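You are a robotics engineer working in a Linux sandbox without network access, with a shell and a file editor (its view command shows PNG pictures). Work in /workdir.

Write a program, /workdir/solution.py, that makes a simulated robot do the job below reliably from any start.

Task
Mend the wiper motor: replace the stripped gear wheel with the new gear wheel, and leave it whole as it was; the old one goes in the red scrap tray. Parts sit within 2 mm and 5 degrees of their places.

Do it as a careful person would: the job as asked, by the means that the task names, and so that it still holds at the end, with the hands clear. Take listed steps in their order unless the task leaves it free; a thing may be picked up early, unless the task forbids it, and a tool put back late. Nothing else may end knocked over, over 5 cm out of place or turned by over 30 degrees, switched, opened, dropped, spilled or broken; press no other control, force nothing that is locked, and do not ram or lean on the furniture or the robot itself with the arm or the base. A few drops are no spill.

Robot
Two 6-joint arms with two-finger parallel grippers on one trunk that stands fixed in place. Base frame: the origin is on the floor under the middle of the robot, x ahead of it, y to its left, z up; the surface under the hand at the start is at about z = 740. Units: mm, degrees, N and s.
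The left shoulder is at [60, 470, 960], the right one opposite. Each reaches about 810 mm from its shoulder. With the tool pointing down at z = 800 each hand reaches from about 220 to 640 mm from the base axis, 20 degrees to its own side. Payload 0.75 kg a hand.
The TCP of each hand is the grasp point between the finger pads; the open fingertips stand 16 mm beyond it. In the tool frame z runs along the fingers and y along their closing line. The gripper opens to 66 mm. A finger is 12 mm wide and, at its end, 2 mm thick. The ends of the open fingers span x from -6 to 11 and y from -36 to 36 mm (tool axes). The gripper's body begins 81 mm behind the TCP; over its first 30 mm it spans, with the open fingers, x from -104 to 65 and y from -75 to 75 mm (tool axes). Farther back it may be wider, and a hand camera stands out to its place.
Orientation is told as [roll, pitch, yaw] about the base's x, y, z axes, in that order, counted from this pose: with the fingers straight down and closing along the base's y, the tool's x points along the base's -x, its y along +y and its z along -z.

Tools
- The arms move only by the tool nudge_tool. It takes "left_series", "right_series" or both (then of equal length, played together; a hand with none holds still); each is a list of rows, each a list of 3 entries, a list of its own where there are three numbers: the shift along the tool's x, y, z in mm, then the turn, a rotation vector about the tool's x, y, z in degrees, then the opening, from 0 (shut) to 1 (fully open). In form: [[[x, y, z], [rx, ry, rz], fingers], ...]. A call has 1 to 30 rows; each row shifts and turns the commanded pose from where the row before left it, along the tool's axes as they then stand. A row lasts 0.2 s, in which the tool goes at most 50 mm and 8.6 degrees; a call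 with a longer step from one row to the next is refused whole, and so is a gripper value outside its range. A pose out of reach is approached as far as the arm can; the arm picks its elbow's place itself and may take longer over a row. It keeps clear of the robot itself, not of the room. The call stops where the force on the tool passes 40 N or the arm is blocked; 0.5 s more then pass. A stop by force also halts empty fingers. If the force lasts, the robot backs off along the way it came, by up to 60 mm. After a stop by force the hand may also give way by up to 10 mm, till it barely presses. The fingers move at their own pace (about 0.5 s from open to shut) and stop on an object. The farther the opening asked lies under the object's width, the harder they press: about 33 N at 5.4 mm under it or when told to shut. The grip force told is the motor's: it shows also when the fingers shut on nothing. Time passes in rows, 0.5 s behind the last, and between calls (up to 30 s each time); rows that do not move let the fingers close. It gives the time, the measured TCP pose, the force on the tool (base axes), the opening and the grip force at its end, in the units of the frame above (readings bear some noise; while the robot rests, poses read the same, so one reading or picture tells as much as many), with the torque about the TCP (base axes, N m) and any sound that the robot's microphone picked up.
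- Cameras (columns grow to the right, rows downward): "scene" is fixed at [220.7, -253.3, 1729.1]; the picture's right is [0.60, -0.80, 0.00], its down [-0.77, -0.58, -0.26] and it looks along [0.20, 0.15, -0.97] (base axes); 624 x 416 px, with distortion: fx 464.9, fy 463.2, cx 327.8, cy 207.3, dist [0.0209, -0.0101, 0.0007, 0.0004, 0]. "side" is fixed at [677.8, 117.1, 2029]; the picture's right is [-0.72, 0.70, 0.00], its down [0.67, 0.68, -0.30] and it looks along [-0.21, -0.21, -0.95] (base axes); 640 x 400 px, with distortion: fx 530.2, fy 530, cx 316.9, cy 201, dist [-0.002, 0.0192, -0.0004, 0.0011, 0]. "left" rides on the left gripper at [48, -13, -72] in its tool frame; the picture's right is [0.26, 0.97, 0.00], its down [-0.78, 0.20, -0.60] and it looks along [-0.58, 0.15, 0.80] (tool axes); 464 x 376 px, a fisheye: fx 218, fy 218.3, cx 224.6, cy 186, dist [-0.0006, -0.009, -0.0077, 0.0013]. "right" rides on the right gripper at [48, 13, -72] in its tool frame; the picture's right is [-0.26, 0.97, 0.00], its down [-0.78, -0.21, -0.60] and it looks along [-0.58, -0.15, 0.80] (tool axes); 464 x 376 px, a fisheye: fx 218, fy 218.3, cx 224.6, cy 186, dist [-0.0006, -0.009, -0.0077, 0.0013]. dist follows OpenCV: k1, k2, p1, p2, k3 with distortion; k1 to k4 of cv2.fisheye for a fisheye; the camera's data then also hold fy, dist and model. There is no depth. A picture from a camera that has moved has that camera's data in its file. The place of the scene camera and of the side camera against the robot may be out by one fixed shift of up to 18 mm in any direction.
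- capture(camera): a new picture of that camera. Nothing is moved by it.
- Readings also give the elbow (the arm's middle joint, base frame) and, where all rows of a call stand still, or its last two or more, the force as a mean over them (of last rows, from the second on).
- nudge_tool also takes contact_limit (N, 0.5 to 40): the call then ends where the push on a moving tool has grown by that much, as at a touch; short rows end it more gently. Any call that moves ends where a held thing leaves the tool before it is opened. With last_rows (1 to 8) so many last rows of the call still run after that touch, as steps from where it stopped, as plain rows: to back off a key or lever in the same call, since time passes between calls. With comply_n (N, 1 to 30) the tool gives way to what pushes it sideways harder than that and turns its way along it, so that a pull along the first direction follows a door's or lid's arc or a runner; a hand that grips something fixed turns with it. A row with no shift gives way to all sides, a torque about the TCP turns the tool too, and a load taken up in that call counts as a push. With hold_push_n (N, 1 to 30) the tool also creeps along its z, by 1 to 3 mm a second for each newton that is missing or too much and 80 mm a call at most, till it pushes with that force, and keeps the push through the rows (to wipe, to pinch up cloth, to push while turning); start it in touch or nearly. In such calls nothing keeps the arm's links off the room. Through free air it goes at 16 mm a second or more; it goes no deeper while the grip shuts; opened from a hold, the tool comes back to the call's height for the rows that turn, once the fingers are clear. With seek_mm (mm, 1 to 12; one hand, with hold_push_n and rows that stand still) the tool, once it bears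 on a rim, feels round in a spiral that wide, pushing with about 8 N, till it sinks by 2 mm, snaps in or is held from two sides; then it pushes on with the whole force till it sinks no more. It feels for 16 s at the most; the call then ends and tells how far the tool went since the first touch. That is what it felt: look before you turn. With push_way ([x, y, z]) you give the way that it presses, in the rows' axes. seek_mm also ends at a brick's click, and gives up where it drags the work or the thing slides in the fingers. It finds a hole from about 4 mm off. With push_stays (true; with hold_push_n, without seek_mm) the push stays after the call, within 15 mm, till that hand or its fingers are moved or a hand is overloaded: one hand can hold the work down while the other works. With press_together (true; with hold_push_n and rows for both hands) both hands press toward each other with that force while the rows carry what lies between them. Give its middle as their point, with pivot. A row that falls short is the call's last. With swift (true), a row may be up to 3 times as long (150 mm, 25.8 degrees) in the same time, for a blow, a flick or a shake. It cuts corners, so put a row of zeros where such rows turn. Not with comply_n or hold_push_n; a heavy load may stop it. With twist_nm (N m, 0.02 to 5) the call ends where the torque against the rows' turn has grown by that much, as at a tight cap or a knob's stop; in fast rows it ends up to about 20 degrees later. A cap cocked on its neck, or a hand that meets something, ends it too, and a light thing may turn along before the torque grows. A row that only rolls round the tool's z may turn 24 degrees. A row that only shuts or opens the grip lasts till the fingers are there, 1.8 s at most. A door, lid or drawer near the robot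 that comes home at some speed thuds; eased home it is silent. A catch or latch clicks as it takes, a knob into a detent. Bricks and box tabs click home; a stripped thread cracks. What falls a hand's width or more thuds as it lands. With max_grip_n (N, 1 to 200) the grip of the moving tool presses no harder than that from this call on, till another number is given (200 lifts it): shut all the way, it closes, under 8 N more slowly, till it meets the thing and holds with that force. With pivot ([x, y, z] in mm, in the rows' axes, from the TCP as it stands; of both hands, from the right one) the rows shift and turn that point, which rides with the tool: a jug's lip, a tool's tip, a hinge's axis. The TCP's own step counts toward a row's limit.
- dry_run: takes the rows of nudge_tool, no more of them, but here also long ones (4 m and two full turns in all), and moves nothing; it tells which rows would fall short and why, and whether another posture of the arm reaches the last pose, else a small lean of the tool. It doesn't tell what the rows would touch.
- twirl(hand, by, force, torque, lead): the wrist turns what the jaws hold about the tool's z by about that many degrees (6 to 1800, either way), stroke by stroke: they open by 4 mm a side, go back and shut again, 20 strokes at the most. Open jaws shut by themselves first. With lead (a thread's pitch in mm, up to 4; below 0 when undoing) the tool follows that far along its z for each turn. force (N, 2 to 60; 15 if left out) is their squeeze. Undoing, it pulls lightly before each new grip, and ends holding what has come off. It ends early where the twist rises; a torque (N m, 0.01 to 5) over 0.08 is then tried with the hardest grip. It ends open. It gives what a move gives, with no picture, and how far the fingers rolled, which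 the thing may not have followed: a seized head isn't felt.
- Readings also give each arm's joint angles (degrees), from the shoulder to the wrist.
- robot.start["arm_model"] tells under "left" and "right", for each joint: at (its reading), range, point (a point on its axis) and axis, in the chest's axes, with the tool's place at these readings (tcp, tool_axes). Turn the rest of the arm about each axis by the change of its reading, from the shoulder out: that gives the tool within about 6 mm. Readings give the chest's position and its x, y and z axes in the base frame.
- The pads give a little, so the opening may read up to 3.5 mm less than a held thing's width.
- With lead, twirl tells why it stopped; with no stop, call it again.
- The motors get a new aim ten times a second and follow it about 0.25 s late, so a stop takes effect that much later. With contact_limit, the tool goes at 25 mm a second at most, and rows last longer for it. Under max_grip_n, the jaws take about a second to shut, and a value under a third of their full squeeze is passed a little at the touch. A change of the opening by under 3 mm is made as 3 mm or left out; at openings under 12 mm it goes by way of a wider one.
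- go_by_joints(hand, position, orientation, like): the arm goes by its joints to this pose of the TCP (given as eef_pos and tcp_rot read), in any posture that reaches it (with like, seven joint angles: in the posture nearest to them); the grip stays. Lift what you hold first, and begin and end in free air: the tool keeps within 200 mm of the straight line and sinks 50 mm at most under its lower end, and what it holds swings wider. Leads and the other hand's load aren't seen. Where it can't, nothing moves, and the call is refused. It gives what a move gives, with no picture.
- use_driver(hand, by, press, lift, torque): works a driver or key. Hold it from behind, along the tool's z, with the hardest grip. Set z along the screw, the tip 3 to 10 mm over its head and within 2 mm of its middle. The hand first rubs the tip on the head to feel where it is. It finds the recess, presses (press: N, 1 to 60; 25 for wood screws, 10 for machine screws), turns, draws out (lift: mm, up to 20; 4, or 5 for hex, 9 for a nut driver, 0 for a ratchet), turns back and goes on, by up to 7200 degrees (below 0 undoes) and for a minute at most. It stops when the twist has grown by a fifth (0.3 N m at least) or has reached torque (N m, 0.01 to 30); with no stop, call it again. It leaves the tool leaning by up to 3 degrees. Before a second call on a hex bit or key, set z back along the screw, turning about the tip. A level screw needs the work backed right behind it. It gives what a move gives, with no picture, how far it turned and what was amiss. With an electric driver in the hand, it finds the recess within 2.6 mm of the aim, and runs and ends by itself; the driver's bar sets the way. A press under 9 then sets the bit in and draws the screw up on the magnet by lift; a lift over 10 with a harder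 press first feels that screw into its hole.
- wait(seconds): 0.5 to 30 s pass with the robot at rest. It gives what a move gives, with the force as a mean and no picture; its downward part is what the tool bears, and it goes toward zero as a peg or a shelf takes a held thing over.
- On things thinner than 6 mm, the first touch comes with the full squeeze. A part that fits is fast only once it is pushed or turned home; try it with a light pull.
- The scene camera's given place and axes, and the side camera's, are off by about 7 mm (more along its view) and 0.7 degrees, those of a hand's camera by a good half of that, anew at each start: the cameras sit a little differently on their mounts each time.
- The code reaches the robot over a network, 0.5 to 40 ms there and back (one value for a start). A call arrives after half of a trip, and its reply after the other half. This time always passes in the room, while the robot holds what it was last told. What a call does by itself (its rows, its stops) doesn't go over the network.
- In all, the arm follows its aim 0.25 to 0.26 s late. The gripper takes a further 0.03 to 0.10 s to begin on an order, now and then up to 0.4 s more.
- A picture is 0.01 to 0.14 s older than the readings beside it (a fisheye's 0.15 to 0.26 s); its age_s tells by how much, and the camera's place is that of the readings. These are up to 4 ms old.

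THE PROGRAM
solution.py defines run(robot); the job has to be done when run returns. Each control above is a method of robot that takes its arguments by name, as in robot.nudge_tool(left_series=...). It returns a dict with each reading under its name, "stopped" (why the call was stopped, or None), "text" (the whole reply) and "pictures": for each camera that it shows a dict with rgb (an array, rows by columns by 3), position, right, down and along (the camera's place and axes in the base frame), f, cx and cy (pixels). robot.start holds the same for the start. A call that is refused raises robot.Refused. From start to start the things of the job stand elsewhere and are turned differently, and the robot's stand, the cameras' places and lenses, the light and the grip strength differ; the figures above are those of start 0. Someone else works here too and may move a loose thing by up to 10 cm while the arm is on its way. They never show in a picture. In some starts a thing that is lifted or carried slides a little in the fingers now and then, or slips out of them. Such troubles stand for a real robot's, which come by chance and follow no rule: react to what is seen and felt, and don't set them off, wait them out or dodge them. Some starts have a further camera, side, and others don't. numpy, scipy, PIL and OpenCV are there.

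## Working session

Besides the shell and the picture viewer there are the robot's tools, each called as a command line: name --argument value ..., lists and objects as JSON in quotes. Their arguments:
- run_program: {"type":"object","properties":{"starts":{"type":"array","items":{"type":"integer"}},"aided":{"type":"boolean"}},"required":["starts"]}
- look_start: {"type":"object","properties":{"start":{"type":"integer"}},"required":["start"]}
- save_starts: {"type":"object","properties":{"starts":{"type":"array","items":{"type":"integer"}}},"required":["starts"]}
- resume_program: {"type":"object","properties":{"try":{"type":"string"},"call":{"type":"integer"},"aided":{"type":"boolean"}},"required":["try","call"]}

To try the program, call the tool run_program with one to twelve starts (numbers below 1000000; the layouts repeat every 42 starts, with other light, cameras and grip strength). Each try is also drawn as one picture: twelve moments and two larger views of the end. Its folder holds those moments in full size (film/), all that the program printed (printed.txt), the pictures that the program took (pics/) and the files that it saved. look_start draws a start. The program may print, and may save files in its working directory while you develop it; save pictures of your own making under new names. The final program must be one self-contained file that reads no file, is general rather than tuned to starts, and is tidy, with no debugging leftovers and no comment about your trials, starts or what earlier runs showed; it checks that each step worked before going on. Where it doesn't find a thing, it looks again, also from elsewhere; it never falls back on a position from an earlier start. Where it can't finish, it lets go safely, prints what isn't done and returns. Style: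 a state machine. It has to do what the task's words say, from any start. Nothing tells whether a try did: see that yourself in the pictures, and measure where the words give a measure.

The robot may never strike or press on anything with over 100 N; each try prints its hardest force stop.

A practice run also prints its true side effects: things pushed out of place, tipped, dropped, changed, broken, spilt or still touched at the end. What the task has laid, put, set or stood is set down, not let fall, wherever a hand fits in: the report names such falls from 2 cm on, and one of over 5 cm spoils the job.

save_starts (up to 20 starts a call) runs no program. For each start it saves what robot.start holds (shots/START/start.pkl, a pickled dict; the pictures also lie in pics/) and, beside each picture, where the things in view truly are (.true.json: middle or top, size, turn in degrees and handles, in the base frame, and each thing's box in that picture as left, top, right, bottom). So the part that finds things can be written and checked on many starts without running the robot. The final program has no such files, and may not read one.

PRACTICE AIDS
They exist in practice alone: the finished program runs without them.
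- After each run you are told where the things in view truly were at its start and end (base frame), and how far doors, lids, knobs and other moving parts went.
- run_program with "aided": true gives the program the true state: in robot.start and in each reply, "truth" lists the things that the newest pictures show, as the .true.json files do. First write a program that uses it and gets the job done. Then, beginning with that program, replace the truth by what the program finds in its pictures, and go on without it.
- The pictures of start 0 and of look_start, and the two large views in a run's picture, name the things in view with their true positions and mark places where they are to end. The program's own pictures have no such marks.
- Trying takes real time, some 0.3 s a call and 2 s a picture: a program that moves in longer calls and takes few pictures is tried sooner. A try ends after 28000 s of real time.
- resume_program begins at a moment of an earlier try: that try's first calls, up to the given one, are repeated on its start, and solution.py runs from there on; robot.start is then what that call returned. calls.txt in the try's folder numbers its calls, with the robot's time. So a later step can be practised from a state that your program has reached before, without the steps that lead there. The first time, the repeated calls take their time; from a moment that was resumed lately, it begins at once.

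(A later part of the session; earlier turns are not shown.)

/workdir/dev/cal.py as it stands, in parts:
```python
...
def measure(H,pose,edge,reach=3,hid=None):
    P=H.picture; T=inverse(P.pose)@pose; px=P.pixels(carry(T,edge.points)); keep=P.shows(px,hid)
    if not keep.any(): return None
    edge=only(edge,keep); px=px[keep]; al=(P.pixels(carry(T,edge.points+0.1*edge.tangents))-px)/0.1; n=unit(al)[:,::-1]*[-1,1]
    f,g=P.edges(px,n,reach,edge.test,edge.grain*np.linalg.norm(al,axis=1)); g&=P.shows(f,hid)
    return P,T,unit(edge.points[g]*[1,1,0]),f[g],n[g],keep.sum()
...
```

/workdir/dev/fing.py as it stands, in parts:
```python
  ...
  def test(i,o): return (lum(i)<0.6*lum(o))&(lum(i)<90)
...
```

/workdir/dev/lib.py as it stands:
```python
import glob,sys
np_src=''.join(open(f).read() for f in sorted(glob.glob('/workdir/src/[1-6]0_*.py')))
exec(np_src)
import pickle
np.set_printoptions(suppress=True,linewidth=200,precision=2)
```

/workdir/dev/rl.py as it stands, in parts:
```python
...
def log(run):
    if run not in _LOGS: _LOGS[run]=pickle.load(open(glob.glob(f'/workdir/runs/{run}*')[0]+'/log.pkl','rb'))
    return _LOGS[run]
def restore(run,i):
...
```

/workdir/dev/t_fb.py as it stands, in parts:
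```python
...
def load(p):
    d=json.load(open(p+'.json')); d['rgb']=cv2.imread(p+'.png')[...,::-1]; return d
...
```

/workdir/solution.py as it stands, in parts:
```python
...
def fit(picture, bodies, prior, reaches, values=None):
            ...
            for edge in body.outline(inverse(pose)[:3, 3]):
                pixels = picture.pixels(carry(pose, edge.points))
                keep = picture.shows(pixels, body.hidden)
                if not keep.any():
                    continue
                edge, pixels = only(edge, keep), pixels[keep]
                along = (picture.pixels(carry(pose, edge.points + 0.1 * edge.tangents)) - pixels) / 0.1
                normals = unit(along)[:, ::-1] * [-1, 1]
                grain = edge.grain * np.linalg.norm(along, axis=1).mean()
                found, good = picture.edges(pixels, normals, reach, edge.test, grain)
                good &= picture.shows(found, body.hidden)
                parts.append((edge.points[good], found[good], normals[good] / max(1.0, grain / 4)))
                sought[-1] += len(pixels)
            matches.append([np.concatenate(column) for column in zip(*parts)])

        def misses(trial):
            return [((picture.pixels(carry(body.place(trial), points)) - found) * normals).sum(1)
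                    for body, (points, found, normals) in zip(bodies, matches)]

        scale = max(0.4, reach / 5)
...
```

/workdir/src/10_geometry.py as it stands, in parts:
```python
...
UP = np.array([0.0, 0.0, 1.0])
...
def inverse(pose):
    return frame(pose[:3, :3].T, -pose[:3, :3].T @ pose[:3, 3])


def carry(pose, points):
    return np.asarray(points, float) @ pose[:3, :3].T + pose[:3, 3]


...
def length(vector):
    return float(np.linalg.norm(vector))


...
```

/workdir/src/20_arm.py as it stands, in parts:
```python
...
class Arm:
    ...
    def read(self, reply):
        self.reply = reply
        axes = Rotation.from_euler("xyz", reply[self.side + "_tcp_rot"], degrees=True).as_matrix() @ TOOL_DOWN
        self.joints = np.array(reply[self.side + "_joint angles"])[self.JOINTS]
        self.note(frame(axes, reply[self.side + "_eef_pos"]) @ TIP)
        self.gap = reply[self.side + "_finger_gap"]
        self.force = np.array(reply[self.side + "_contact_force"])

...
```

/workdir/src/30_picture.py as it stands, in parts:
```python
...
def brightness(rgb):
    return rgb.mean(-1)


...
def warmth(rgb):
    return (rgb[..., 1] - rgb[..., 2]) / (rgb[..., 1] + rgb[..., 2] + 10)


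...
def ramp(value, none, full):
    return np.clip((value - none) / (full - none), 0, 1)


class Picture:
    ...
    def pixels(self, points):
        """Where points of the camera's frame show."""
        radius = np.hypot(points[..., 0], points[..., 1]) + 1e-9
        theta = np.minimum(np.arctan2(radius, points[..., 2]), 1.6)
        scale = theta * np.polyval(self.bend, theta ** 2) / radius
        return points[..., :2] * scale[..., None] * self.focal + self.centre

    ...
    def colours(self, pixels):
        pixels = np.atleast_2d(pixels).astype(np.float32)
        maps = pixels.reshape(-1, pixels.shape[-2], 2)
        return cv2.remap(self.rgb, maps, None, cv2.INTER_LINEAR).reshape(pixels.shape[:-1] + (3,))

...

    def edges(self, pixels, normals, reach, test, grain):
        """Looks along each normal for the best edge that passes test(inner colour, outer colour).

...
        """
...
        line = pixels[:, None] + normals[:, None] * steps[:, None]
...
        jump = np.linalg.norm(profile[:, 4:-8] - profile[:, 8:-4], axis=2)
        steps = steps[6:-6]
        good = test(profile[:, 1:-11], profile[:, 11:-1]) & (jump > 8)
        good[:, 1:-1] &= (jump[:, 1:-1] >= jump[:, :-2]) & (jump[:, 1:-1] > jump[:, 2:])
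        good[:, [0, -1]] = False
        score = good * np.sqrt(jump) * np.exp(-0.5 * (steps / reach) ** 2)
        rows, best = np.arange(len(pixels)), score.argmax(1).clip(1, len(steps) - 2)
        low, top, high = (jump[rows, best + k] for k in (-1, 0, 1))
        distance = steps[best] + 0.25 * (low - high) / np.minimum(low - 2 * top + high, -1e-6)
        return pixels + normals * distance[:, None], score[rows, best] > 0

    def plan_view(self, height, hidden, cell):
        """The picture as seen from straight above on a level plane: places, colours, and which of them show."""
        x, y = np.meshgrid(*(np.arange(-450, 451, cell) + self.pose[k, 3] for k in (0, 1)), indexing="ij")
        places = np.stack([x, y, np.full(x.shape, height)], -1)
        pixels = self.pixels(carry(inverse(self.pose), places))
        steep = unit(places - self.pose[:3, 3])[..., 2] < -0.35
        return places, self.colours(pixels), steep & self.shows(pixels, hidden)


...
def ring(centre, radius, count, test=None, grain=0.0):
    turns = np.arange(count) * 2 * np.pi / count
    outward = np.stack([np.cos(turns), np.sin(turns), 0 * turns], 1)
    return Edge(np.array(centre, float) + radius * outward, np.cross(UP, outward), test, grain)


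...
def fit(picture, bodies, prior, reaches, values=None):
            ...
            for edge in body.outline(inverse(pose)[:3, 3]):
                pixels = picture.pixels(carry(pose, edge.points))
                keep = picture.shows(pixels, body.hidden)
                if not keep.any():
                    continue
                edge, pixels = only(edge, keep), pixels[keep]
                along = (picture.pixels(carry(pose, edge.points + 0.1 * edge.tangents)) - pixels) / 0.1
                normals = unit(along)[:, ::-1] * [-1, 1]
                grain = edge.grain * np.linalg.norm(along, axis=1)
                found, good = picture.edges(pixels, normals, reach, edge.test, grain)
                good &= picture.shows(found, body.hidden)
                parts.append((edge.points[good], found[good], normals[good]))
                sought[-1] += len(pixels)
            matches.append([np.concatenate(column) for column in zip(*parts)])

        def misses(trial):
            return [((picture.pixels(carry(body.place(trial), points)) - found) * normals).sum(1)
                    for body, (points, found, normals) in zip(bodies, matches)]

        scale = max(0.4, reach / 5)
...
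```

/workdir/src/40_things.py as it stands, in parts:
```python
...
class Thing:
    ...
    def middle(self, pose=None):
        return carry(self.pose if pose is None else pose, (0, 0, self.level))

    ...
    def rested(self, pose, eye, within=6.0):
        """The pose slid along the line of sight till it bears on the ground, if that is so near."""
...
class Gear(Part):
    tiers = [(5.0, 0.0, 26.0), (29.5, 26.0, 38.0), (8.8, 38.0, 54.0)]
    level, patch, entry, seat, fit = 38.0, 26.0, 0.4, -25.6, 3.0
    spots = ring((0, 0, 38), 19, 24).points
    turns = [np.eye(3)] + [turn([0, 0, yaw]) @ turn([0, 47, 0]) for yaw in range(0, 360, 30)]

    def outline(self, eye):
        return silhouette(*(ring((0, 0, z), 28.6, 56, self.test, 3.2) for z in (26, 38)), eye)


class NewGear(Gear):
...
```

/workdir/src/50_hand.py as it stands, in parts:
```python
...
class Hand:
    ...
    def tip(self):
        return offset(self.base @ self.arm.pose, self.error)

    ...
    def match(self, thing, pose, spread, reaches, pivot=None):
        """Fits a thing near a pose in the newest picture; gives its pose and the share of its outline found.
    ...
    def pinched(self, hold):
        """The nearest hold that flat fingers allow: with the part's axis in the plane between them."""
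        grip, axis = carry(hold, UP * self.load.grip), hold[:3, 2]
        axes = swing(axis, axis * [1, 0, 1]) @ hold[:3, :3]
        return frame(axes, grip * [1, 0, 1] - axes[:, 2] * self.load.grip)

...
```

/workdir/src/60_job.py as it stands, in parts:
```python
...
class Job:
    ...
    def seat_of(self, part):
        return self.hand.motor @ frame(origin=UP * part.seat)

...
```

View /workdir/dev/a.png

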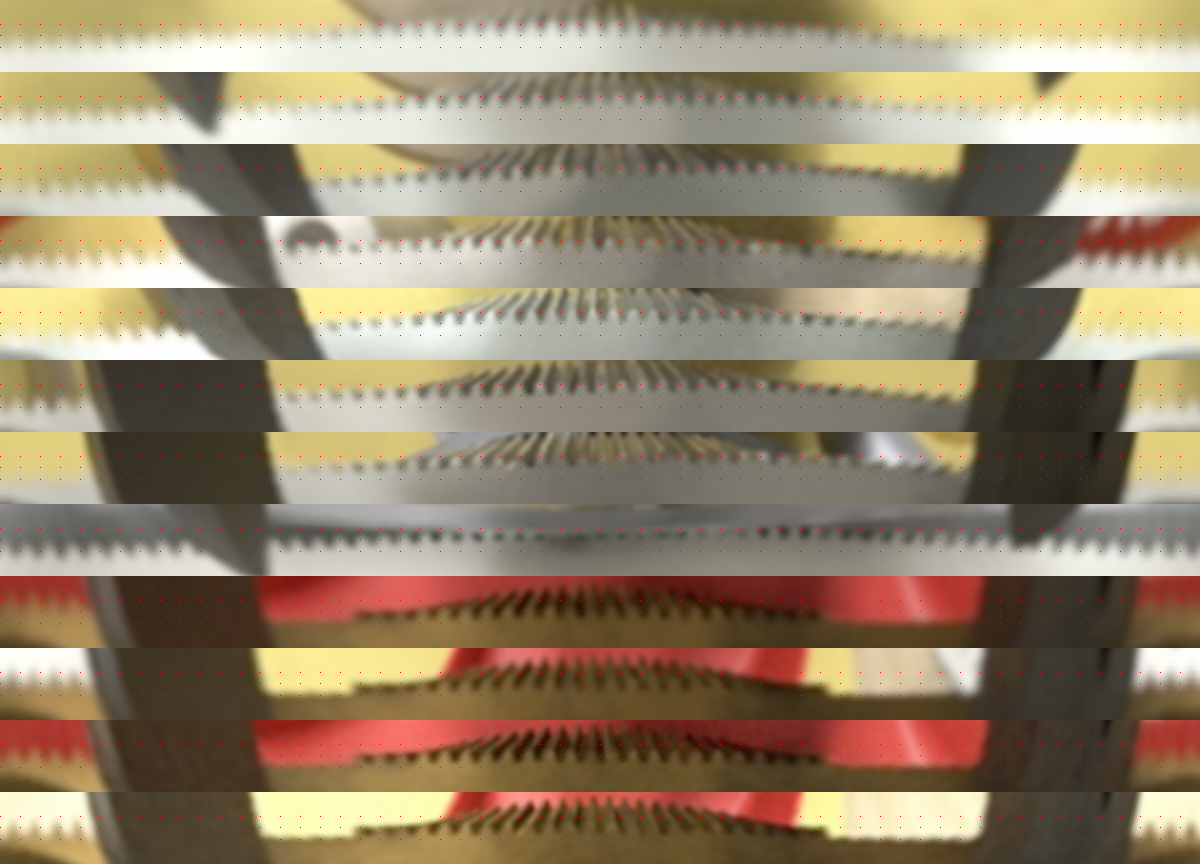

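```bash
cd /workdir && python3 - <<'EOF'
import re
s=open('src/30_picture.py').read()
old=s[s.index('    def edges(self'):s.index('    def plan_view')]
new='''    def edges(self, pixels, normals, reach, test, grain):
        """Looks along each normal for the best edge that passes test(inner colour, outer colour).

        Where the edge has teeth, grain pixels apart, the darkest colour along it counts: that finds their roots.
        """
        steps = 0.5 * np.arange(-6 - int(2 * reach), 7 + int(2 * reach))
        line = pixels[:, None] + normals[:, None] * steps[:, None]
        across = (normals[:, ::-1] * [-1, 1])[:, None] * np.maximum(2.5, grain)[:, None, None]
        samples = [self.colours(line + across * share) for share in (-0.4, -0.2, 0.0, 0.2, 0.4)]
        profile = np.min(samples, 0) if grain.any() else np.mean(samples, 0)
        jump = np.linalg.norm(profile[:, 4:-8] - profile[:, 8:-4], axis=2)
        steps = steps[6:-6]
        good = test(profile[:, 1:-11], profile[:, 11:-1]) & (jump > 8)
        good[:, 1:-1] &= (jump[:, 1:-1] >= jump[:, :-2]) & (jump[:, 1:-1] > jump[:, 2:])
        good[:, [0, -1]] = False
        score = good * np.sqrt(jump) * np.exp(-0.5 * (steps / reach) ** 2)
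        rows, best = np.arange(len(pixels)), score.argmax(1).clip(1, len(steps) - 2)
        low, top, high = (jump[rows, best + k] for k in (-1, 0, 1))
        distance = steps[best] + 0.25 * (low - high) / np.minimum(low - 2 * top + high, -1e-6)
        return pixels + normals * distance[:, None], score[rows, best] > 0

'''
s=s.replace(old,new)
s=s.replace("grain = edge.grain * np.linalg.norm(along, axis=1).mean()","grain = edge.grain * np.linalg.norm(along, axis=1)")
s=s.replace("normals[good] / max(1.0, grain / 4)))","normals[good]))")
open('src/30_picture.py','w').write(s)
s=open('dev/cal.py').read().replace("np.linalg.norm(al,axis=1).mean()","np.linalg.norm(al,axis=1)"); open('dev/cal.py','w').write(s)
EOF
cat > dev/t_new4.py <<'EOF'
exec(open('/workdir/dev/rl.py').read())
np.set_printoptions(precision=1,sign=' ',floatmode='fixed')
R,Z=float(sys.argv[1]),float(sys.argv[2])
def wt(i,o): return (i[...,2]>1.1*o[...,2])&(warmth(i)<0.15)&(brightness(i)>45)
NewGear.outline=lambda s,eye:[ring((0,0,Z),R,58,wt,3.0)]
NewGear.likeness=lambda s,rgb: ramp(warmth(rgb),0.13,0.1)*ramp(brightness(rgb),45,60)
for k in range(6):
    run='014_start%d'%k; n=0; print(run); ref=None; seen=set()
    for i,e in enumerate(log(run)):
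        p=e['poses']['new gear wheel']
        if p is None: continue
        d=length(carry(p,UP*38)-e['tip'][:3,3])
        kind=(e['tag'],int(d/8),e['load'])
        if d>75 or kind in seen or e['load'] not in (None,'new gear wheel') or e['tag']=='push_home': continue
        seen.add(kind)
        J,H,e=restore(run,i); g=J.new
        if e['tag']=='check': 
            if length(p[:2,3])>10 or length(J.disc.pose[:2,3])<10: continue
            g.pose=J.seat_of(g)
        if e['load']:
            pose,sh=H.match(g,H.tip@H.pinched(H.hold),(4,.3,4,.5,10,.1),(12,7,4,2,2),H.tip); h=inverse(H.tip)@pose
            print('  hold',i,'%.2f'%sh,carry(h,UP*g.grip),np.degrees(h[:2,2]),'was',carry(H.hold,UP*g.grip),np.degrees(H.hold[:2,2])); continue
        pose,sh=H.match(g,g.pose,(4,4,4,3,3,.1),(12,7,4,2,2))
        print('  ',e['tag'][:5],i,'%3.0f'%d,'%.2f'%sh,g.middle(pose),np.degrees(pose[:2,2]),'rested',g.middle(g.rested(pose,H.picture.pose[:3,3],12)), 'seat' if e['tag']=='check' else '', g.middle() if e['tag']=='check' else '')
EOF
python3 dev/t_new4.py 28.2 38
```

```text
014_start0
   appro 46  60 0.95 [-108.2 -143.2  796.1] [ 0.2 -0.1] rested [-105.8 -141.3  790.0]  
   appro 47  35 0.98 [-107.8 -142.7  794.4] [-0.3 -0.6] rested [-105.7 -141.0  790.0]  
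   grasp 48  26 1.00 [-107.9 -142.6  794.2] [-0.1 -0.7] rested [-105.7 -140.9  790.0]  
   grasp 52  12 0.88 [-107.6 -142.8  793.6] [ 0.0 -0.3] rested [-105.4 -141.1  790.0]  
   grasp 57   6 0.91 [-107.7 -142.6  793.6] [ 0.0  0.2] rested [-105.4 -140.8  790.0]  
  hold 99 0.88 [ 2.6  0.2 -3.5] [-14.3   0.0] was [-0.8 -0.7 -0.4] [-15.0  -0.2]
  hold 100 0.67 [ 3.0  0.2 -3.2] [-13.2  -0.0] was [-0.8 -0.7 -0.4] [-15.0  -0.2]
  hold 101 0.79 [ 2.7  0.2 -3.5] [-14.0   0.0] was [-0.8 -0.7 -0.4] [-15.0  -0.2]
   check 118  24 0.95 [ -1.7  -0.9 797.0] [ 0.4 -0.3] rested [   2.1    2.2  790.0] seat [ -0.5  -0.1 794.8]
014_start1
   appro 49  57 0.90 [ -42.3 -239.9  793.6] [-0.7 -1.0] rested [ -40.8 -238.9  790.0]  
   appro 50  39 0.97 [ -42.2 -239.6  792.5] [-0.9 -0.7] rested [ -40.8 -238.8  790.0]  
   grasp 51  25 0.93 [ -41.9 -239.4  792.2] [-1.3 -0.1] rested [ -40.7 -238.6  790.0]  
   grasp 52  12 0.87 [ -42.1 -239.4  792.4] [-0.5 -0.1] rested [ -40.5 -238.4  790.0]  
   grasp 86   7 0.98 [ -42.3 -239.2  792.2] [-1.1  0.3] rested [ -40.7 -238.2  790.0]  
   grasp 125  24 0.91 [ -42.1 -239.5  792.2] [-1.5 -0.1] rested [ -40.9 -238.7  790.0]  
014_start2
   appro 49  62 0.97 [ -98.2 -268.6  793.1] [-0.9 -0.6] rested [ -96.9 -268.1  790.0]  
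   appro 50  37 0.95 [ -98.1 -269.0  793.0] [-0.5 -0.8] rested [ -96.4 -268.5  790.0]  
   grasp 51  27 0.95 [ -98.2 -268.6  792.4] [-0.3 -0.5] rested [ -96.6 -268.1  790.0]  
   grasp 52  11 1.00 [ -98.0 -269.1  792.1] [-0.2 -0.4] rested [ -96.4 -268.6  790.0]  
   grasp 63   6 0.93 [ -97.9 -268.9  792.1] [-0.2 -0.1] rested [ -96.2 -268.4  790.0]  
014_start3
   appro 50  60 0.88 [-116.8  -63.1  794.0] [-0.5 -0.9] rested [-115.5  -61.5  790.0]  
   appro 51  37 0.95 [-116.6  -62.5  793.1] [ 0.3 -1.0] rested [-115.5  -61.1  790.0]  
   grasp 52  28 0.96 [-116.9  -62.3  793.3] [-0.0 -0.6] rested [-115.6  -60.7  790.0]  
   grasp 53  10 0.91 [-116.5  -62.6  793.2] [-0.4 -0.4] rested [-115.0  -60.7  790.0]  
   grasp 62   5 0.96 [-117.0  -62.3  793.0] [-0.4 -0.2] rested [-115.6  -60.4  790.0]  
   appro 63  55 0.91 [-117.3  -62.6  794.1] [-0.4 -0.3] rested [-116.0  -61.0  790.0]  
  hold 86 0.80 [ 2.4  0.3 -4.3] [-14.6  -0.1] was [-0.8  0.5 -0.5] [-14.7   0.1]
  hold 87 0.80 [ 2.3  0.4 -3.7] [-14.0  -0.2] was [-0.8  0.5 -0.5] [-14.7   0.1]
  hold 88 0.76 [ 2.4  0.2 -4.6] [-14.7  -0.1] was [-0.8  0.5 -0.5] [-14.7   0.1]
   check 101  24 0.92 [ -1.1  -0.6 796.8] [ 0.6 -0.2] rested [   1.7    3.0  790.0] seat [ -0.2   0.3 794.6]
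014_start4
   appro 43  61 0.98 [-102.4 -140.7  793.2] [-1.0 -1.3] rested [-101.2 -139.8  790.0]  
   appro 44  38 1.00 [-102.2 -140.7  793.0] [-0.3 -0.8] rested [-100.9 -139.6  790.0]  
   grasp 45  27 1.00 [-102.2 -140.8  792.9] [-0.1 -0.7] rested [-100.8 -139.6  790.0]  
   grasp 46  11 1.00 [-102.2 -140.7  793.0] [-0.2 -0.1] rested [-100.5 -139.3  790.0]  
   grasp 51   6 0.95 [-102.4 -140.7  793.1] [ 0.3 -0.1] rested [-100.6 -139.1  790.0]  
   appro 58  56 0.98 [-102.3 -140.9  793.0] [-0.6 -0.6] rested [-101.1 -140.0  790.0]  
  hold 80 0.93 [ 3.5  0.4 -3.4] [-14.9  -0.4] was [ 1.2  0.0 -0.2] [-15.0   0.1]
  hold 81 0.90 [ 3.6  0.4 -3.2] [-14.2  -0.3] was [ 1.2  0.0 -0.2] [-15.0   0.1]
  hold 82 0.88 [ 3.5  0.4 -3.6] [-14.9  -0.3] was [ 1.2  0.0 -0.2] [-15.0   0.1]
   check 95  27 0.98 [ -1.4  -0.6 796.4] [ 0.0 -0.3] rested [   1.6    2.3  790.0] seat [ -0.5  -0.0 794.8]
014_start5
   appro 47  61 0.93 [-98.5 -91.6 794.4] [-0.3 -0.2] rested [-96.9 -90.5 790.0]  
   appro 48  38 0.93 [-98.6 -91.5 793.8] [-0.2 -0.1] rested [-96.9 -90.2 790.0]  
   grasp 49  27 0.93 [-98.4 -91.4 793.0] [-0.5  0.1] rested [-96.9 -90.3 790.0]  
   grasp 50  10 0.98 [-98.4 -91.7 792.9] [-0.4  0.1] rested [-96.6 -90.4 790.0]  
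   grasp 51   6 0.96 [-98.3 -91.8 793.0] [-0.1  0.2] rested [-96.5 -90.3 790.0]  
  hold 59 0.95 [ 2.3  0.3 -2.8] [-14.6  -0.3] was [-0.5  0.1  0.6] [-14.8   0.6]
  hold 60 0.95 [ 2.3  0.4 -3.1] [-14.7  -0.2] was [-0.5  0.1  0.6] [-14.8   0.6]
  hold 61 0.88 [ 2.3  0.4 -3.4] [-14.4  -0.2] was [-0.5  0.1  0.6] [-14.8   0.6]
   check 71  25 1.00 [ -1.4  -0.7 796.4] [ 0.3 -0.4] rested [   1.9    2.1  790.0] seat [ -0.5   0.0 794.9]
```

```bash
cd /workdir && sed -i 's/^    tiers = \[(5.0, 0.0, 26.0), (29.5, 26.0, 38.0), (8.8, 38.0, 54.0)\]/    tiers = [(5.0, 0.0, 27.0), (30.0, 27.0, 39.0), (8.8, 39.0, 54.0)]/; s/level, patch, entry, seat, fit = 38.0, 26.0, 0.4, -25.6, 3.0/level, patch, entry, seat, fit = 39.0, 26.0, 0.4, -26.6, 3.0/; s/spots = ring((0, 0, 38), 19, 24)/spots = ring((0, 0, 39), 19, 24)/' src/40_things.py && python3 dev/t_new4.py 28.8 39 | cut -c1-120; grep -h -i "gear wheel" shots/0/pics/000_scene.true.json | head -3; python3 -c "
import json;print([ (t['name'],t.get('size'),t.get('centre')) for t in json.load(open('/workdir/shots/0/pics/000_scene.true.json'))])"
```

```text
014_start0
   appro 46  60 0.95 [-107.2 -142.4  793.6] [ 0.4  0.0] rested [-106.2 -141.6  791.0]  
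   appro 47  35 0.95 [-106.7 -141.9  792.2] [-0.2 -0.5] rested [-106.1 -141.4  791.0]  
   grasp 48  26 1.00 [-106.9 -141.8  792.2] [-0.0 -0.6] rested [-106.2 -141.3  791.0]  
   grasp 52  12 0.85 [-106.6 -142.0  791.9] [ 0.1 -0.1] rested [-106.0 -141.6  791.0]  
   grasp 57   6 0.91 [-106.7 -141.8  792.0] [ 0.1  0.3] rested [-106.0 -141.3  791.0]  
  hold 99 0.90 [ 1.8 -0.0 -1.2] [-14.4   0.1] was [-1.0 -0.7 -1.0] [-15.0  -0.2]
  hold 100 0.79 [ 1.8 -0.0 -1.2] [-14.4   0.1] was [-1.0 -0.7 -1.0] [-15.0  -0.2]
  hold 101 0.76 [ 1.8 -0.0 -1.3] [-14.1   0.1] was [-1.0 -0.7 -1.0] [-15.0  -0.2]
   check 118  24 0.95 [ -0.5   0.1 794.8] [ 0.6 -0.5] rested [   1.6    1.7  791.0] seat [ -0.5  -0.1 794.8]
014_start1
   appro 49  57 0.90 [ -41.3 -239.2  791.2] [-0.4 -0.8] rested [ -41.2 -239.2  791.0]  
   appro 50  39 0.95 [ -41.0 -238.9  790.5] [-0.7 -0.6] rested [ -41.3 -239.1  791.0]  
   grasp 51  25 0.93 [ -40.8 -238.7  790.2] [-1.2 -0.2] rested [ -41.2 -238.9  791.0]  
   grasp 52  12 0.87 [ -40.9 -238.7  790.7] [-0.4 -0.2] rested [ -41.1 -238.9  791.0]  
   grasp 86   7 0.96 [ -41.1 -238.5  790.6] [-1.1  0.4] rested [ -41.4 -238.7  791.0]  
   grasp 125  24 0.91 [ -41.0 -238.8  790.3] [-1.4 -0.1] rested [ -41.4 -239.0  791.0]  
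014_start2
   appro 49  62 0.95 [ -97.1 -268.1  790.5] [-0.7 -0.5] rested [ -97.3 -268.2  791.0]  
   appro 50  37 0.95 [ -96.9 -268.7  791.0] [-0.3 -0.7] rested [ -96.9 -268.6  791.0]  
   grasp 51  27 0.95 [ -96.9 -268.2  790.5] [-0.2 -0.4] rested [ -97.2 -268.3  791.0]  
   grasp 52  11 1.00 [ -96.7 -268.6  790.3] [-0.2 -0.6] rested [ -97.2 -268.8  791.0]  
   grasp 63   6 0.91 [ -96.6 -268.5  790.5] [-0.3 -0.1] rested [ -97.0 -268.6  791.0]  
014_start3
   appro 50  60 0.86 [-116.0  -62.3  792.1] [ 0.1 -0.0] rested [-115.7  -61.9  791.0]  
   appro 51  37 0.97 [-115.8  -61.6  791.0] [ 0.3 -0.8] rested [-115.8  -61.6  791.0]  
   grasp 52  28 0.93 [-116.1  -61.3  791.3] [-0.1 -0.5] rested [-116.0  -61.1  791.0]  
   grasp 53  10 0.91 [-115.7  -61.6  791.5] [-0.4 -0.4] rested [-115.4  -61.3  791.0]  
   grasp 62   5 0.96 [-116.3  -61.3  791.4] [-0.4 -0.1] rested [-116.0  -61.0  791.0]  
   appro 63  55 0.95 [-116.5  -61.7  791.9] [-0.1 -0.3] rested [-116.2  -61.4  791.0]  
  hold 86 0.80 [ 1.6  0.1 -2.1] [-14.6  -0.1] was [-1.0  0.5 -1.1] [-14.7   0.1]
  hold 87 0.83 [ 1.6  0.3 -1.3] [-13.6  -0.1] was [-1.0  0.5 -1.1] [-14.7   0.1]
  hold 88 0.80 [ 1.7  0.1 -2.2] [-14.5  -0.0] was [-1.0  0.5 -1.1] [-14.7   0.1]
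   check 101  24 0.96 [ -0.3   0.5 794.7] [ 0.7 -0.3] rested [   1.2    2.4  791.0] seat [ -0.2   0.3 794.6]
014_start4
   appro 43  61 0.98 [-101.4 -140.0  790.5] [-0.8 -1.1] rested [-101.5 -140.1  791.0]  
   appro 44  38 1.00 [-101.3 -139.9  790.8] [-0.3 -0.7] rested [-101.4 -139.9  791.0]  
   grasp 45  27 1.00 [-101.1 -139.9  790.7] [-0.1 -0.8] rested [-101.3 -140.0  791.0]  
   grasp 46  11 0.98 [-101.3 -139.9  791.4] [-0.1  0.1] rested [-101.1 -139.7  791.0]  
   grasp 51   6 0.95 [-101.5 -139.9  791.5] [ 0.3 -0.0] rested [-101.2 -139.6  791.0]  
   appro 58  56 0.97 [-101.3 -140.1  790.4] [-0.5 -0.6] rested [-101.5 -140.3  791.0]  
  hold 80 0.93 [ 2.8  0.2 -1.2] [-15.0  -0.2] was [ 1.0  0.0 -0.8] [-15.0   0.1]
  hold 81 0.90 [ 2.9  0.2 -1.0] [-14.4  -0.2] was [ 1.0  0.0 -0.8] [-15.0   0.1]
  hold 82 0.90 [ 2.8  0.2 -1.3] [-14.8  -0.2] was [ 1.0  0.0 -0.8] [-15.0   0.1]
   check 95  27 0.98 [ -0.4   0.3 794.3] [ 0.1 -0.3] rested [   1.1    1.8  791.0] seat [ -0.5  -0.0 794.8]
014_start5
   appro 47  61 0.91 [-97.5 -91.0 791.8] [-0.0 -0.2] rested [-97.2 -90.8 791.0]  
   appro 48  38 0.93 [-97.6 -90.7 791.6] [-0.2  0.0] rested [-97.4 -90.5 791.0]  
   grasp 49  27 0.95 [-97.4 -90.7 791.1] [-0.3  0.1] rested [-97.4 -90.7 791.0]  
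   grasp 50  10 0.98 [-97.3 -91.0 791.1] [-0.5  0.1] rested [-97.2 -90.9 791.0]  
   grasp 51   6 0.96 [-97.3 -91.0 791.4] [-0.1  0.2] rested [-97.1 -90.8 791.0]  
  hold 59 0.95 [ 1.6  0.1 -0.7] [-14.8  -0.2] was [-0.7  0.1  0.0] [-14.8   0.6]
  hold 60 0.93 [ 1.6  0.1 -0.9] [-15.0  -0.1] was [-0.7  0.1  0.0] [-14.8   0.6]
  hold 61 0.82 [ 1.6  0.1 -1.1] [-14.5  -0.1] was [-0.7  0.1  0.0] [-14.8   0.6]
   check 71  25 0.98 [ -0.4   0.2 794.4] [ 0.3 -0.4] rested [   1.4    1.7  791.0] seat [ -0.5   0.0 794.9]
{"time_s": 0.0, "things": [{"name": "new gear wheel", "centre": [321.0, -183.0, 779.0], "size": [59.0, 59.0, 54.0], "yaw": -94.0, "tilt": 0, "foot_top_z": [752.0, 806.0], "box": [321, 254, 352, 284]}, {"name": "gear case cover", "centre": [427.0, -41.0, 805.0], "size": [72.0, 72.0, 21.0], "yaw": -90.0, "tilt": 1, "foot_top_z": [794.0, 816.0], "box": [295, 170, 329, 203]}, {"name": "scrap", "top": [507.0, -265.0, 756.0], "size": [114.0, 104.0], "yaw": -90.0}, {"name": "red scrap tray", "centre": [507.0, -265.0, 767.0], "size": [120.0, 110.0, 30.0], "yaw": -90.0, "tilt": 0, "foot_top_z": [752.0, 782.0], "box": [383, 187, 458, 260]}, {"name": "wiper motor", "centre": [442.0, -87.0, 778.0], "size": [179.0, 108.0, 53.0], "yaw": -90.0, "tilt": 1, "foot_top_z": [750.0, 806.0], "box": [290, 162, 379, 219]}, {"name": "yellow work board", "centre": [452.0, -60.0, 761.0], "size": [550.0, 300.0, 42.0], "yaw": -90.0, "tilt": 0, "foot_top_z": [740.0, 782.0], "box": [198, 76, 463, 324]}]}Traceback (most recent call last):
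  File "<string>", line 2, in <module>
    import json;print([ (t['name'],t.get('size'),t.get('centre')) for t in json.load(open('/workdir/shots/0/pics/000_scene.true.json'))])
                         ~^^^^^^^^
TypeError: string indices must be integers, not 'str'
```

```bash
cd /workdir && for k in 0 3 4 5; do echo "-- $k"; grep -n REPLY runs/014_start$k/trace.txt | cut -c1-140; n=$(grep -n 'push_home cover' runs/014_start$k/trace.txt | cut -d: -f1); tail -n +$((n-3)) runs/014_start$k/trace.txt | sed 's/ err \[[^]]*\]//; s/ mot \[[^]]*\]//; s/ drift.*//; s/ w\[.*//; s/tip \[[^]]*\]//' | cut -c1-170 | head -14; done; python3 -c "
import pickle;print(list(pickle.load(open('/workdir/shots/0/start.pkl','rb')).keys()))"
```

```text
-- 0
32:   REPLY 26 heard: pop
505:   REPLY 381 0.0001, 1.0]] | heard: snap
160 c372 insert  lm 0.91 F [2.  0.5 0.5] g 37.0 cov foot [ 0.1  0.3 20.4] ax [-0.1  0. ] hold [0.6 0.1 0.2] [-16.    0.1] [('cov', 0.88)] g[429, -41, 813]/2
        miss [-0.3 -0.1 -0.3 -0.2  0.2  0.1] p 2 push -0.0
161 c374 insert  lm 0.90 F [-1.3 -2.2  1.9] g 37.0 cov foot [ 0.4  0.2 13.7] ax [-0.4 -0.7] hold [ 1.2 -0.   0.2] [-15.2  -0.1] [('cov', 0.82)] g[428, -41, 806]/2
== push_home cover t 446.0
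        miss [-0.2 -0.4  2.4  0.1 -0.2 -0.1] p 2.5 push -0.0
162 c376 push_home  lm 0.92 F [-1.9 -1.   1.4] g 37.0 cov foot [-0.3 -0.1 13.6] ax [-0.1 -0.2] hold [ 1.2 -0.   0.2] [-15.2  -0.1] [] g[428, -41, 806]/1
        miss [ 0.5  0.5  2.3  0.  -0.2  0.1] p 2.5 push 4.999999999999999
163 c378 push_home  lm 0.91 F [-1.  -1.8  6.1] g 37.0 cov foot [ 0.4  0.5 13.2] ax [-0.3 -0.2] hold [ 1.2 -0.   0.2] [-15.2  -0.1] [] g[428, -40, 806]/1
        miss [ 0.5  0.2  1.8 -0.  -0.1  0.1] p 2.5 push 10.0
164 c380 push_home  lm 0.92 F [0.6 0.7 9.9] g 37.0 cov foot [ 0.5  0.4 13.2] ax [-0.2  0. ] hold [ 1.2 -0.   0.2] [-15.2  -0.1] [] g[428, -40, 806]/1
   REPLY 381 0.0001, 1.0]] | heard: snap
        miss [0.  0.  0.8 0.1 0.1 0. ] p 2.5 push 15.0
165 c382 push_home  lm 0.93 F [-1.6 -3.2  7.5] g 37.0 cov foot [-0.1  0.3 12. ] ax [-0.1 -0.2] hold [ 1.2 -0.   0.2] [-15.2  -0.1] [] g[428, -40, 805]/1
        miss [-0.9 -0.8 -1.1 -0.3  0.1 -0.2] p 2.5 push 28.0
-- 3
38:   REPLY 32 heard: pop
431:   REPLY 328 heard: snap
136 c319 insert  lm 0.91 F [-3.8 -4.5 -0.3] g 37.1 cov foot [ 0.1  0.6 23.2] ax [0.2 1.1] hold [-2.   0.1 -0.3] [-16.    0.1] [('cov', 0.88)] g[428, 9, 816]/1
        miss [-0.2  0.2  0.4  0.2  0.   0.2] p 2 push -0.0
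137 c321 insert  lm 0.89 F [-0.9 -1.5 -0.7] g 37.1 cov foot [-0.1  0.8 15.1] ax [ 0. -0.] hold [-2.1  0.1 -0.4] [-16.2   0.1] [('cov', 0.82)] g[427, 9, 807]/2
== push_home cover t 401.0
        miss [ 0.2  0.8  2.4  0.  -0.   0. ] p 2.5 push -0.0
138 c323 push_home  lm 0.90 F [1.6 0.8 2.5] g 37.1 cov foot [-0.   0.7 13.9] ax [-0.   0.1] hold [-2.1  0.1 -0.4] [-16.2   0.1] [] g[428, 9, 806]/1
        miss [ 0.3  0.8  2.3 -0.  -0.  -0.2] p 2.5 push 4.999999999999999
139 c325 push_home  lm 0.89 F [-4.9 -4.8  2.3] g 37.1 cov foot [ 0.6  1.3 13.5] ax [-0.2 -0.2] hold [-2.1  0.1 -0.4] [-16.2   0.1] [] g[428, 10, 806]/1
        miss [ 0.2  0.7  2.7 -0.1 -0.  -0.2] p 2.5 push 10.0
140 c327 push_home  lm 0.88 F [-4.2 -7.  -0.2] g 37.1 cov foot [ 0.5  1.2 13.6] ax [-0.2 -0.1] hold [-2.1  0.1 -0.4] [-16.2   0.1] [] g[428, 10, 806]/1
   REPLY 328 heard: snap
        miss [ 0.1  0.7  0.7 -0.  -0.1 -0.2] p 2.5 push 15.0
141 c329 push_home  lm 0.91 F [-2.7 -3.7  1.1] g 37.1 cov foot [ 0.1  0.9 12.2] ax [-0.1  0. ] hold [-2.1  0.1 -0.4] [-16.2   0.1] [] g[428, 9, 805]/1
        miss [-0.2  0.6  0.8  0.2 -0.2 -0.2] p 2.5 push 28.0
-- 4
28:   REPLY 22 heard: pop
411:   REPLY 309  1.0]] | heard: snap
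129 c302 insert  lm 0.93 F [-1.8 -2.1  0.1] g 37.0 cov foot [ 0.3 -0.3 20.3] ax [0.  0.1] hold [0.2 0.2 0.9] [-16.2   0. ] [('cov', 0.9)] g[427, -43, 812]/2
        miss [ 0.5  1.3  0.3  0.1 -0.  -0. ] p 2 push -0.0
130 c304 insert  lm 0.92 F [0.6 1.1 1.2] g 37.0 cov foot [-0.   0.7 14.5] ax [0.4 0.3] hold [0.2 0.1 0.8] [-16.5  -0.1] [('cov', 0.82)] g[427, -41, 807]/1
== push_home cover t 373.2
        miss [ 0.8  1.7  2.5  0.4 -0.3  0.2] p 2.5 push -0.0
131 c306 push_home  lm 0.93 F [0.4 1.5 8.2] g 37.0 cov foot [ 0.6  1.2 13.6] ax [-0.3 -0.4] hold [0.2 0.1 0.8] [-16.5  -0.1] [] g[427, -41, 806]/1
        miss [ 0.5  1.   2.8  0.2 -0.2  0. ] p 2.5 push 5.0
132 c308 push_home  lm 0.93 F [-3.2 -3.3  3.7] g 37.0 cov foot [ 0.3  0.9 13.7] ax [-0.3 -0.3] hold [0.2 0.1 0.8] [-16.5  -0.1] [] g[427, -41, 806]/1
   REPLY 309  1.0]] | heard: snap
        miss [ 0.2  0.8  1.3  0.2 -0.1 -0.2] p 2.5 push 10.0
133 c310 push_home  lm 0.95 F [-1.6  0.5  6. ] g 37.0 cov foot [ 0.1  0.8 12.4] ax [-0.1 -0.3] hold [0.2 0.1 0.8] [-16.5  -0.1] [] g[427, -41, 805]/1
        miss [-0.4  0.4 -2.5  0.   0.1 -0.2] p 2.5 push 27.999999999999996
134 c312 push_home  lm 0.94 F [-1.7 -1.2  4.7] g 37.0 cov foot [-0.5 -0.   8.9] ax [-0.  -0.1] hold [0.2 0.1 0.8] [-16.5  -0.1] [] g[427, -41, 805]/1
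== let_go cover t 383.5
-- 5
34:   REPLY 28 heard: pop
322:   REPLY 254  1.0]] | heard: snap
106 c247 insert  lm 0.91 F [-2.6 -2.7  0.3] g 36.9 cov foot [-0.3 -0.1 22.9] ax [0.1 0.1] hold [-0.7  0.1 -0.5] [-16.2   0.1] [('cov', 0.9)] g[426, -43, 815]/1
        miss [-0.1  0.3  0.9  0.1  0.  -0.2] p 2 push -0.0
107 c249 insert  lm 0.95 F [-1.5 -0.8 -0.5] g 36.9 cov foot [-0.5 -0.2 14.8] ax [-0.4 -0.9] hold [-0.1 -0.  -0.4] [-15.2   0.1] [('cov', 0.86)] g[426, -42, 807]/2
== push_home cover t 318.9
        miss [-0.1  0.1  2.   0.1 -0.2 -0.1] p 2.5 push -0.0
108 c251 push_home  lm 0.95 F [-0.7 -1.   2.7] g 36.9 cov foot [-0.4 -0.2 13.5] ax [-0.2 -0.1] hold [-0.1 -0.  -0.4] [-15.2   0.1] [] g[426, -42, 806]/1
        miss [-0.   0.1  1.7  0.1 -0.1  0.1] p 2.5 push 5.0
109 c253 push_home  lm 0.95 F [-1.4 -2.7  4.5] g 36.9 cov foot [-0.   0.1 13.3] ax [-0.2 -0.1] hold [-0.1 -0.  -0.4] [-15.2   0.1] [] g[426, -42, 806]/1
   REPLY 254  1.0]] | heard: snap
        miss [ 0.2  0.3  0.9  0.1 -0.1 -0. ] p 2.5 push 10.0
110 c255 push_home  lm 0.95 F [-2.7 -2.4  4. ] g 36.9 cov foot [-0.1  0.1 12.2] ax [-0.1 -0.1] hold [-0.1 -0.  -0.4] [-15.2   0.1] [] g[426, -42, 805]/1
        miss [-0.1 -0.3 -1.1 -0.1  0.2 -0.2] p 2.5 push 28.0
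111 c257 push_home  lm 0.95 F [-3.1 -2.2 -0.7] g 37.1 cov foot [-0.5 -0.2 10.2] ax [0.1 0.1] hold [-0.1 -0.  -0.4] [-15.2   0.1] [] g[426, -42, 805]/1
== let_go cover t 328.6
['stopped', 'text', 'time', 'left_eef_pos', 'left_tcp_rot', 'left_contact_force', 'left_wrist_torque', 'left_finger_gap', 'left_finger_force', 'left_joint angles', 'left_elbow', 'right_eef_pos', 'right_tcp_rot', 'right_contact_force', 'right_wrist_torque', 'right_finger_gap', 'right_finger_force', 'right_joint angles', 'right_elbow', 'chest position', 'chest axes', 'pictures', 'arm_model']
```

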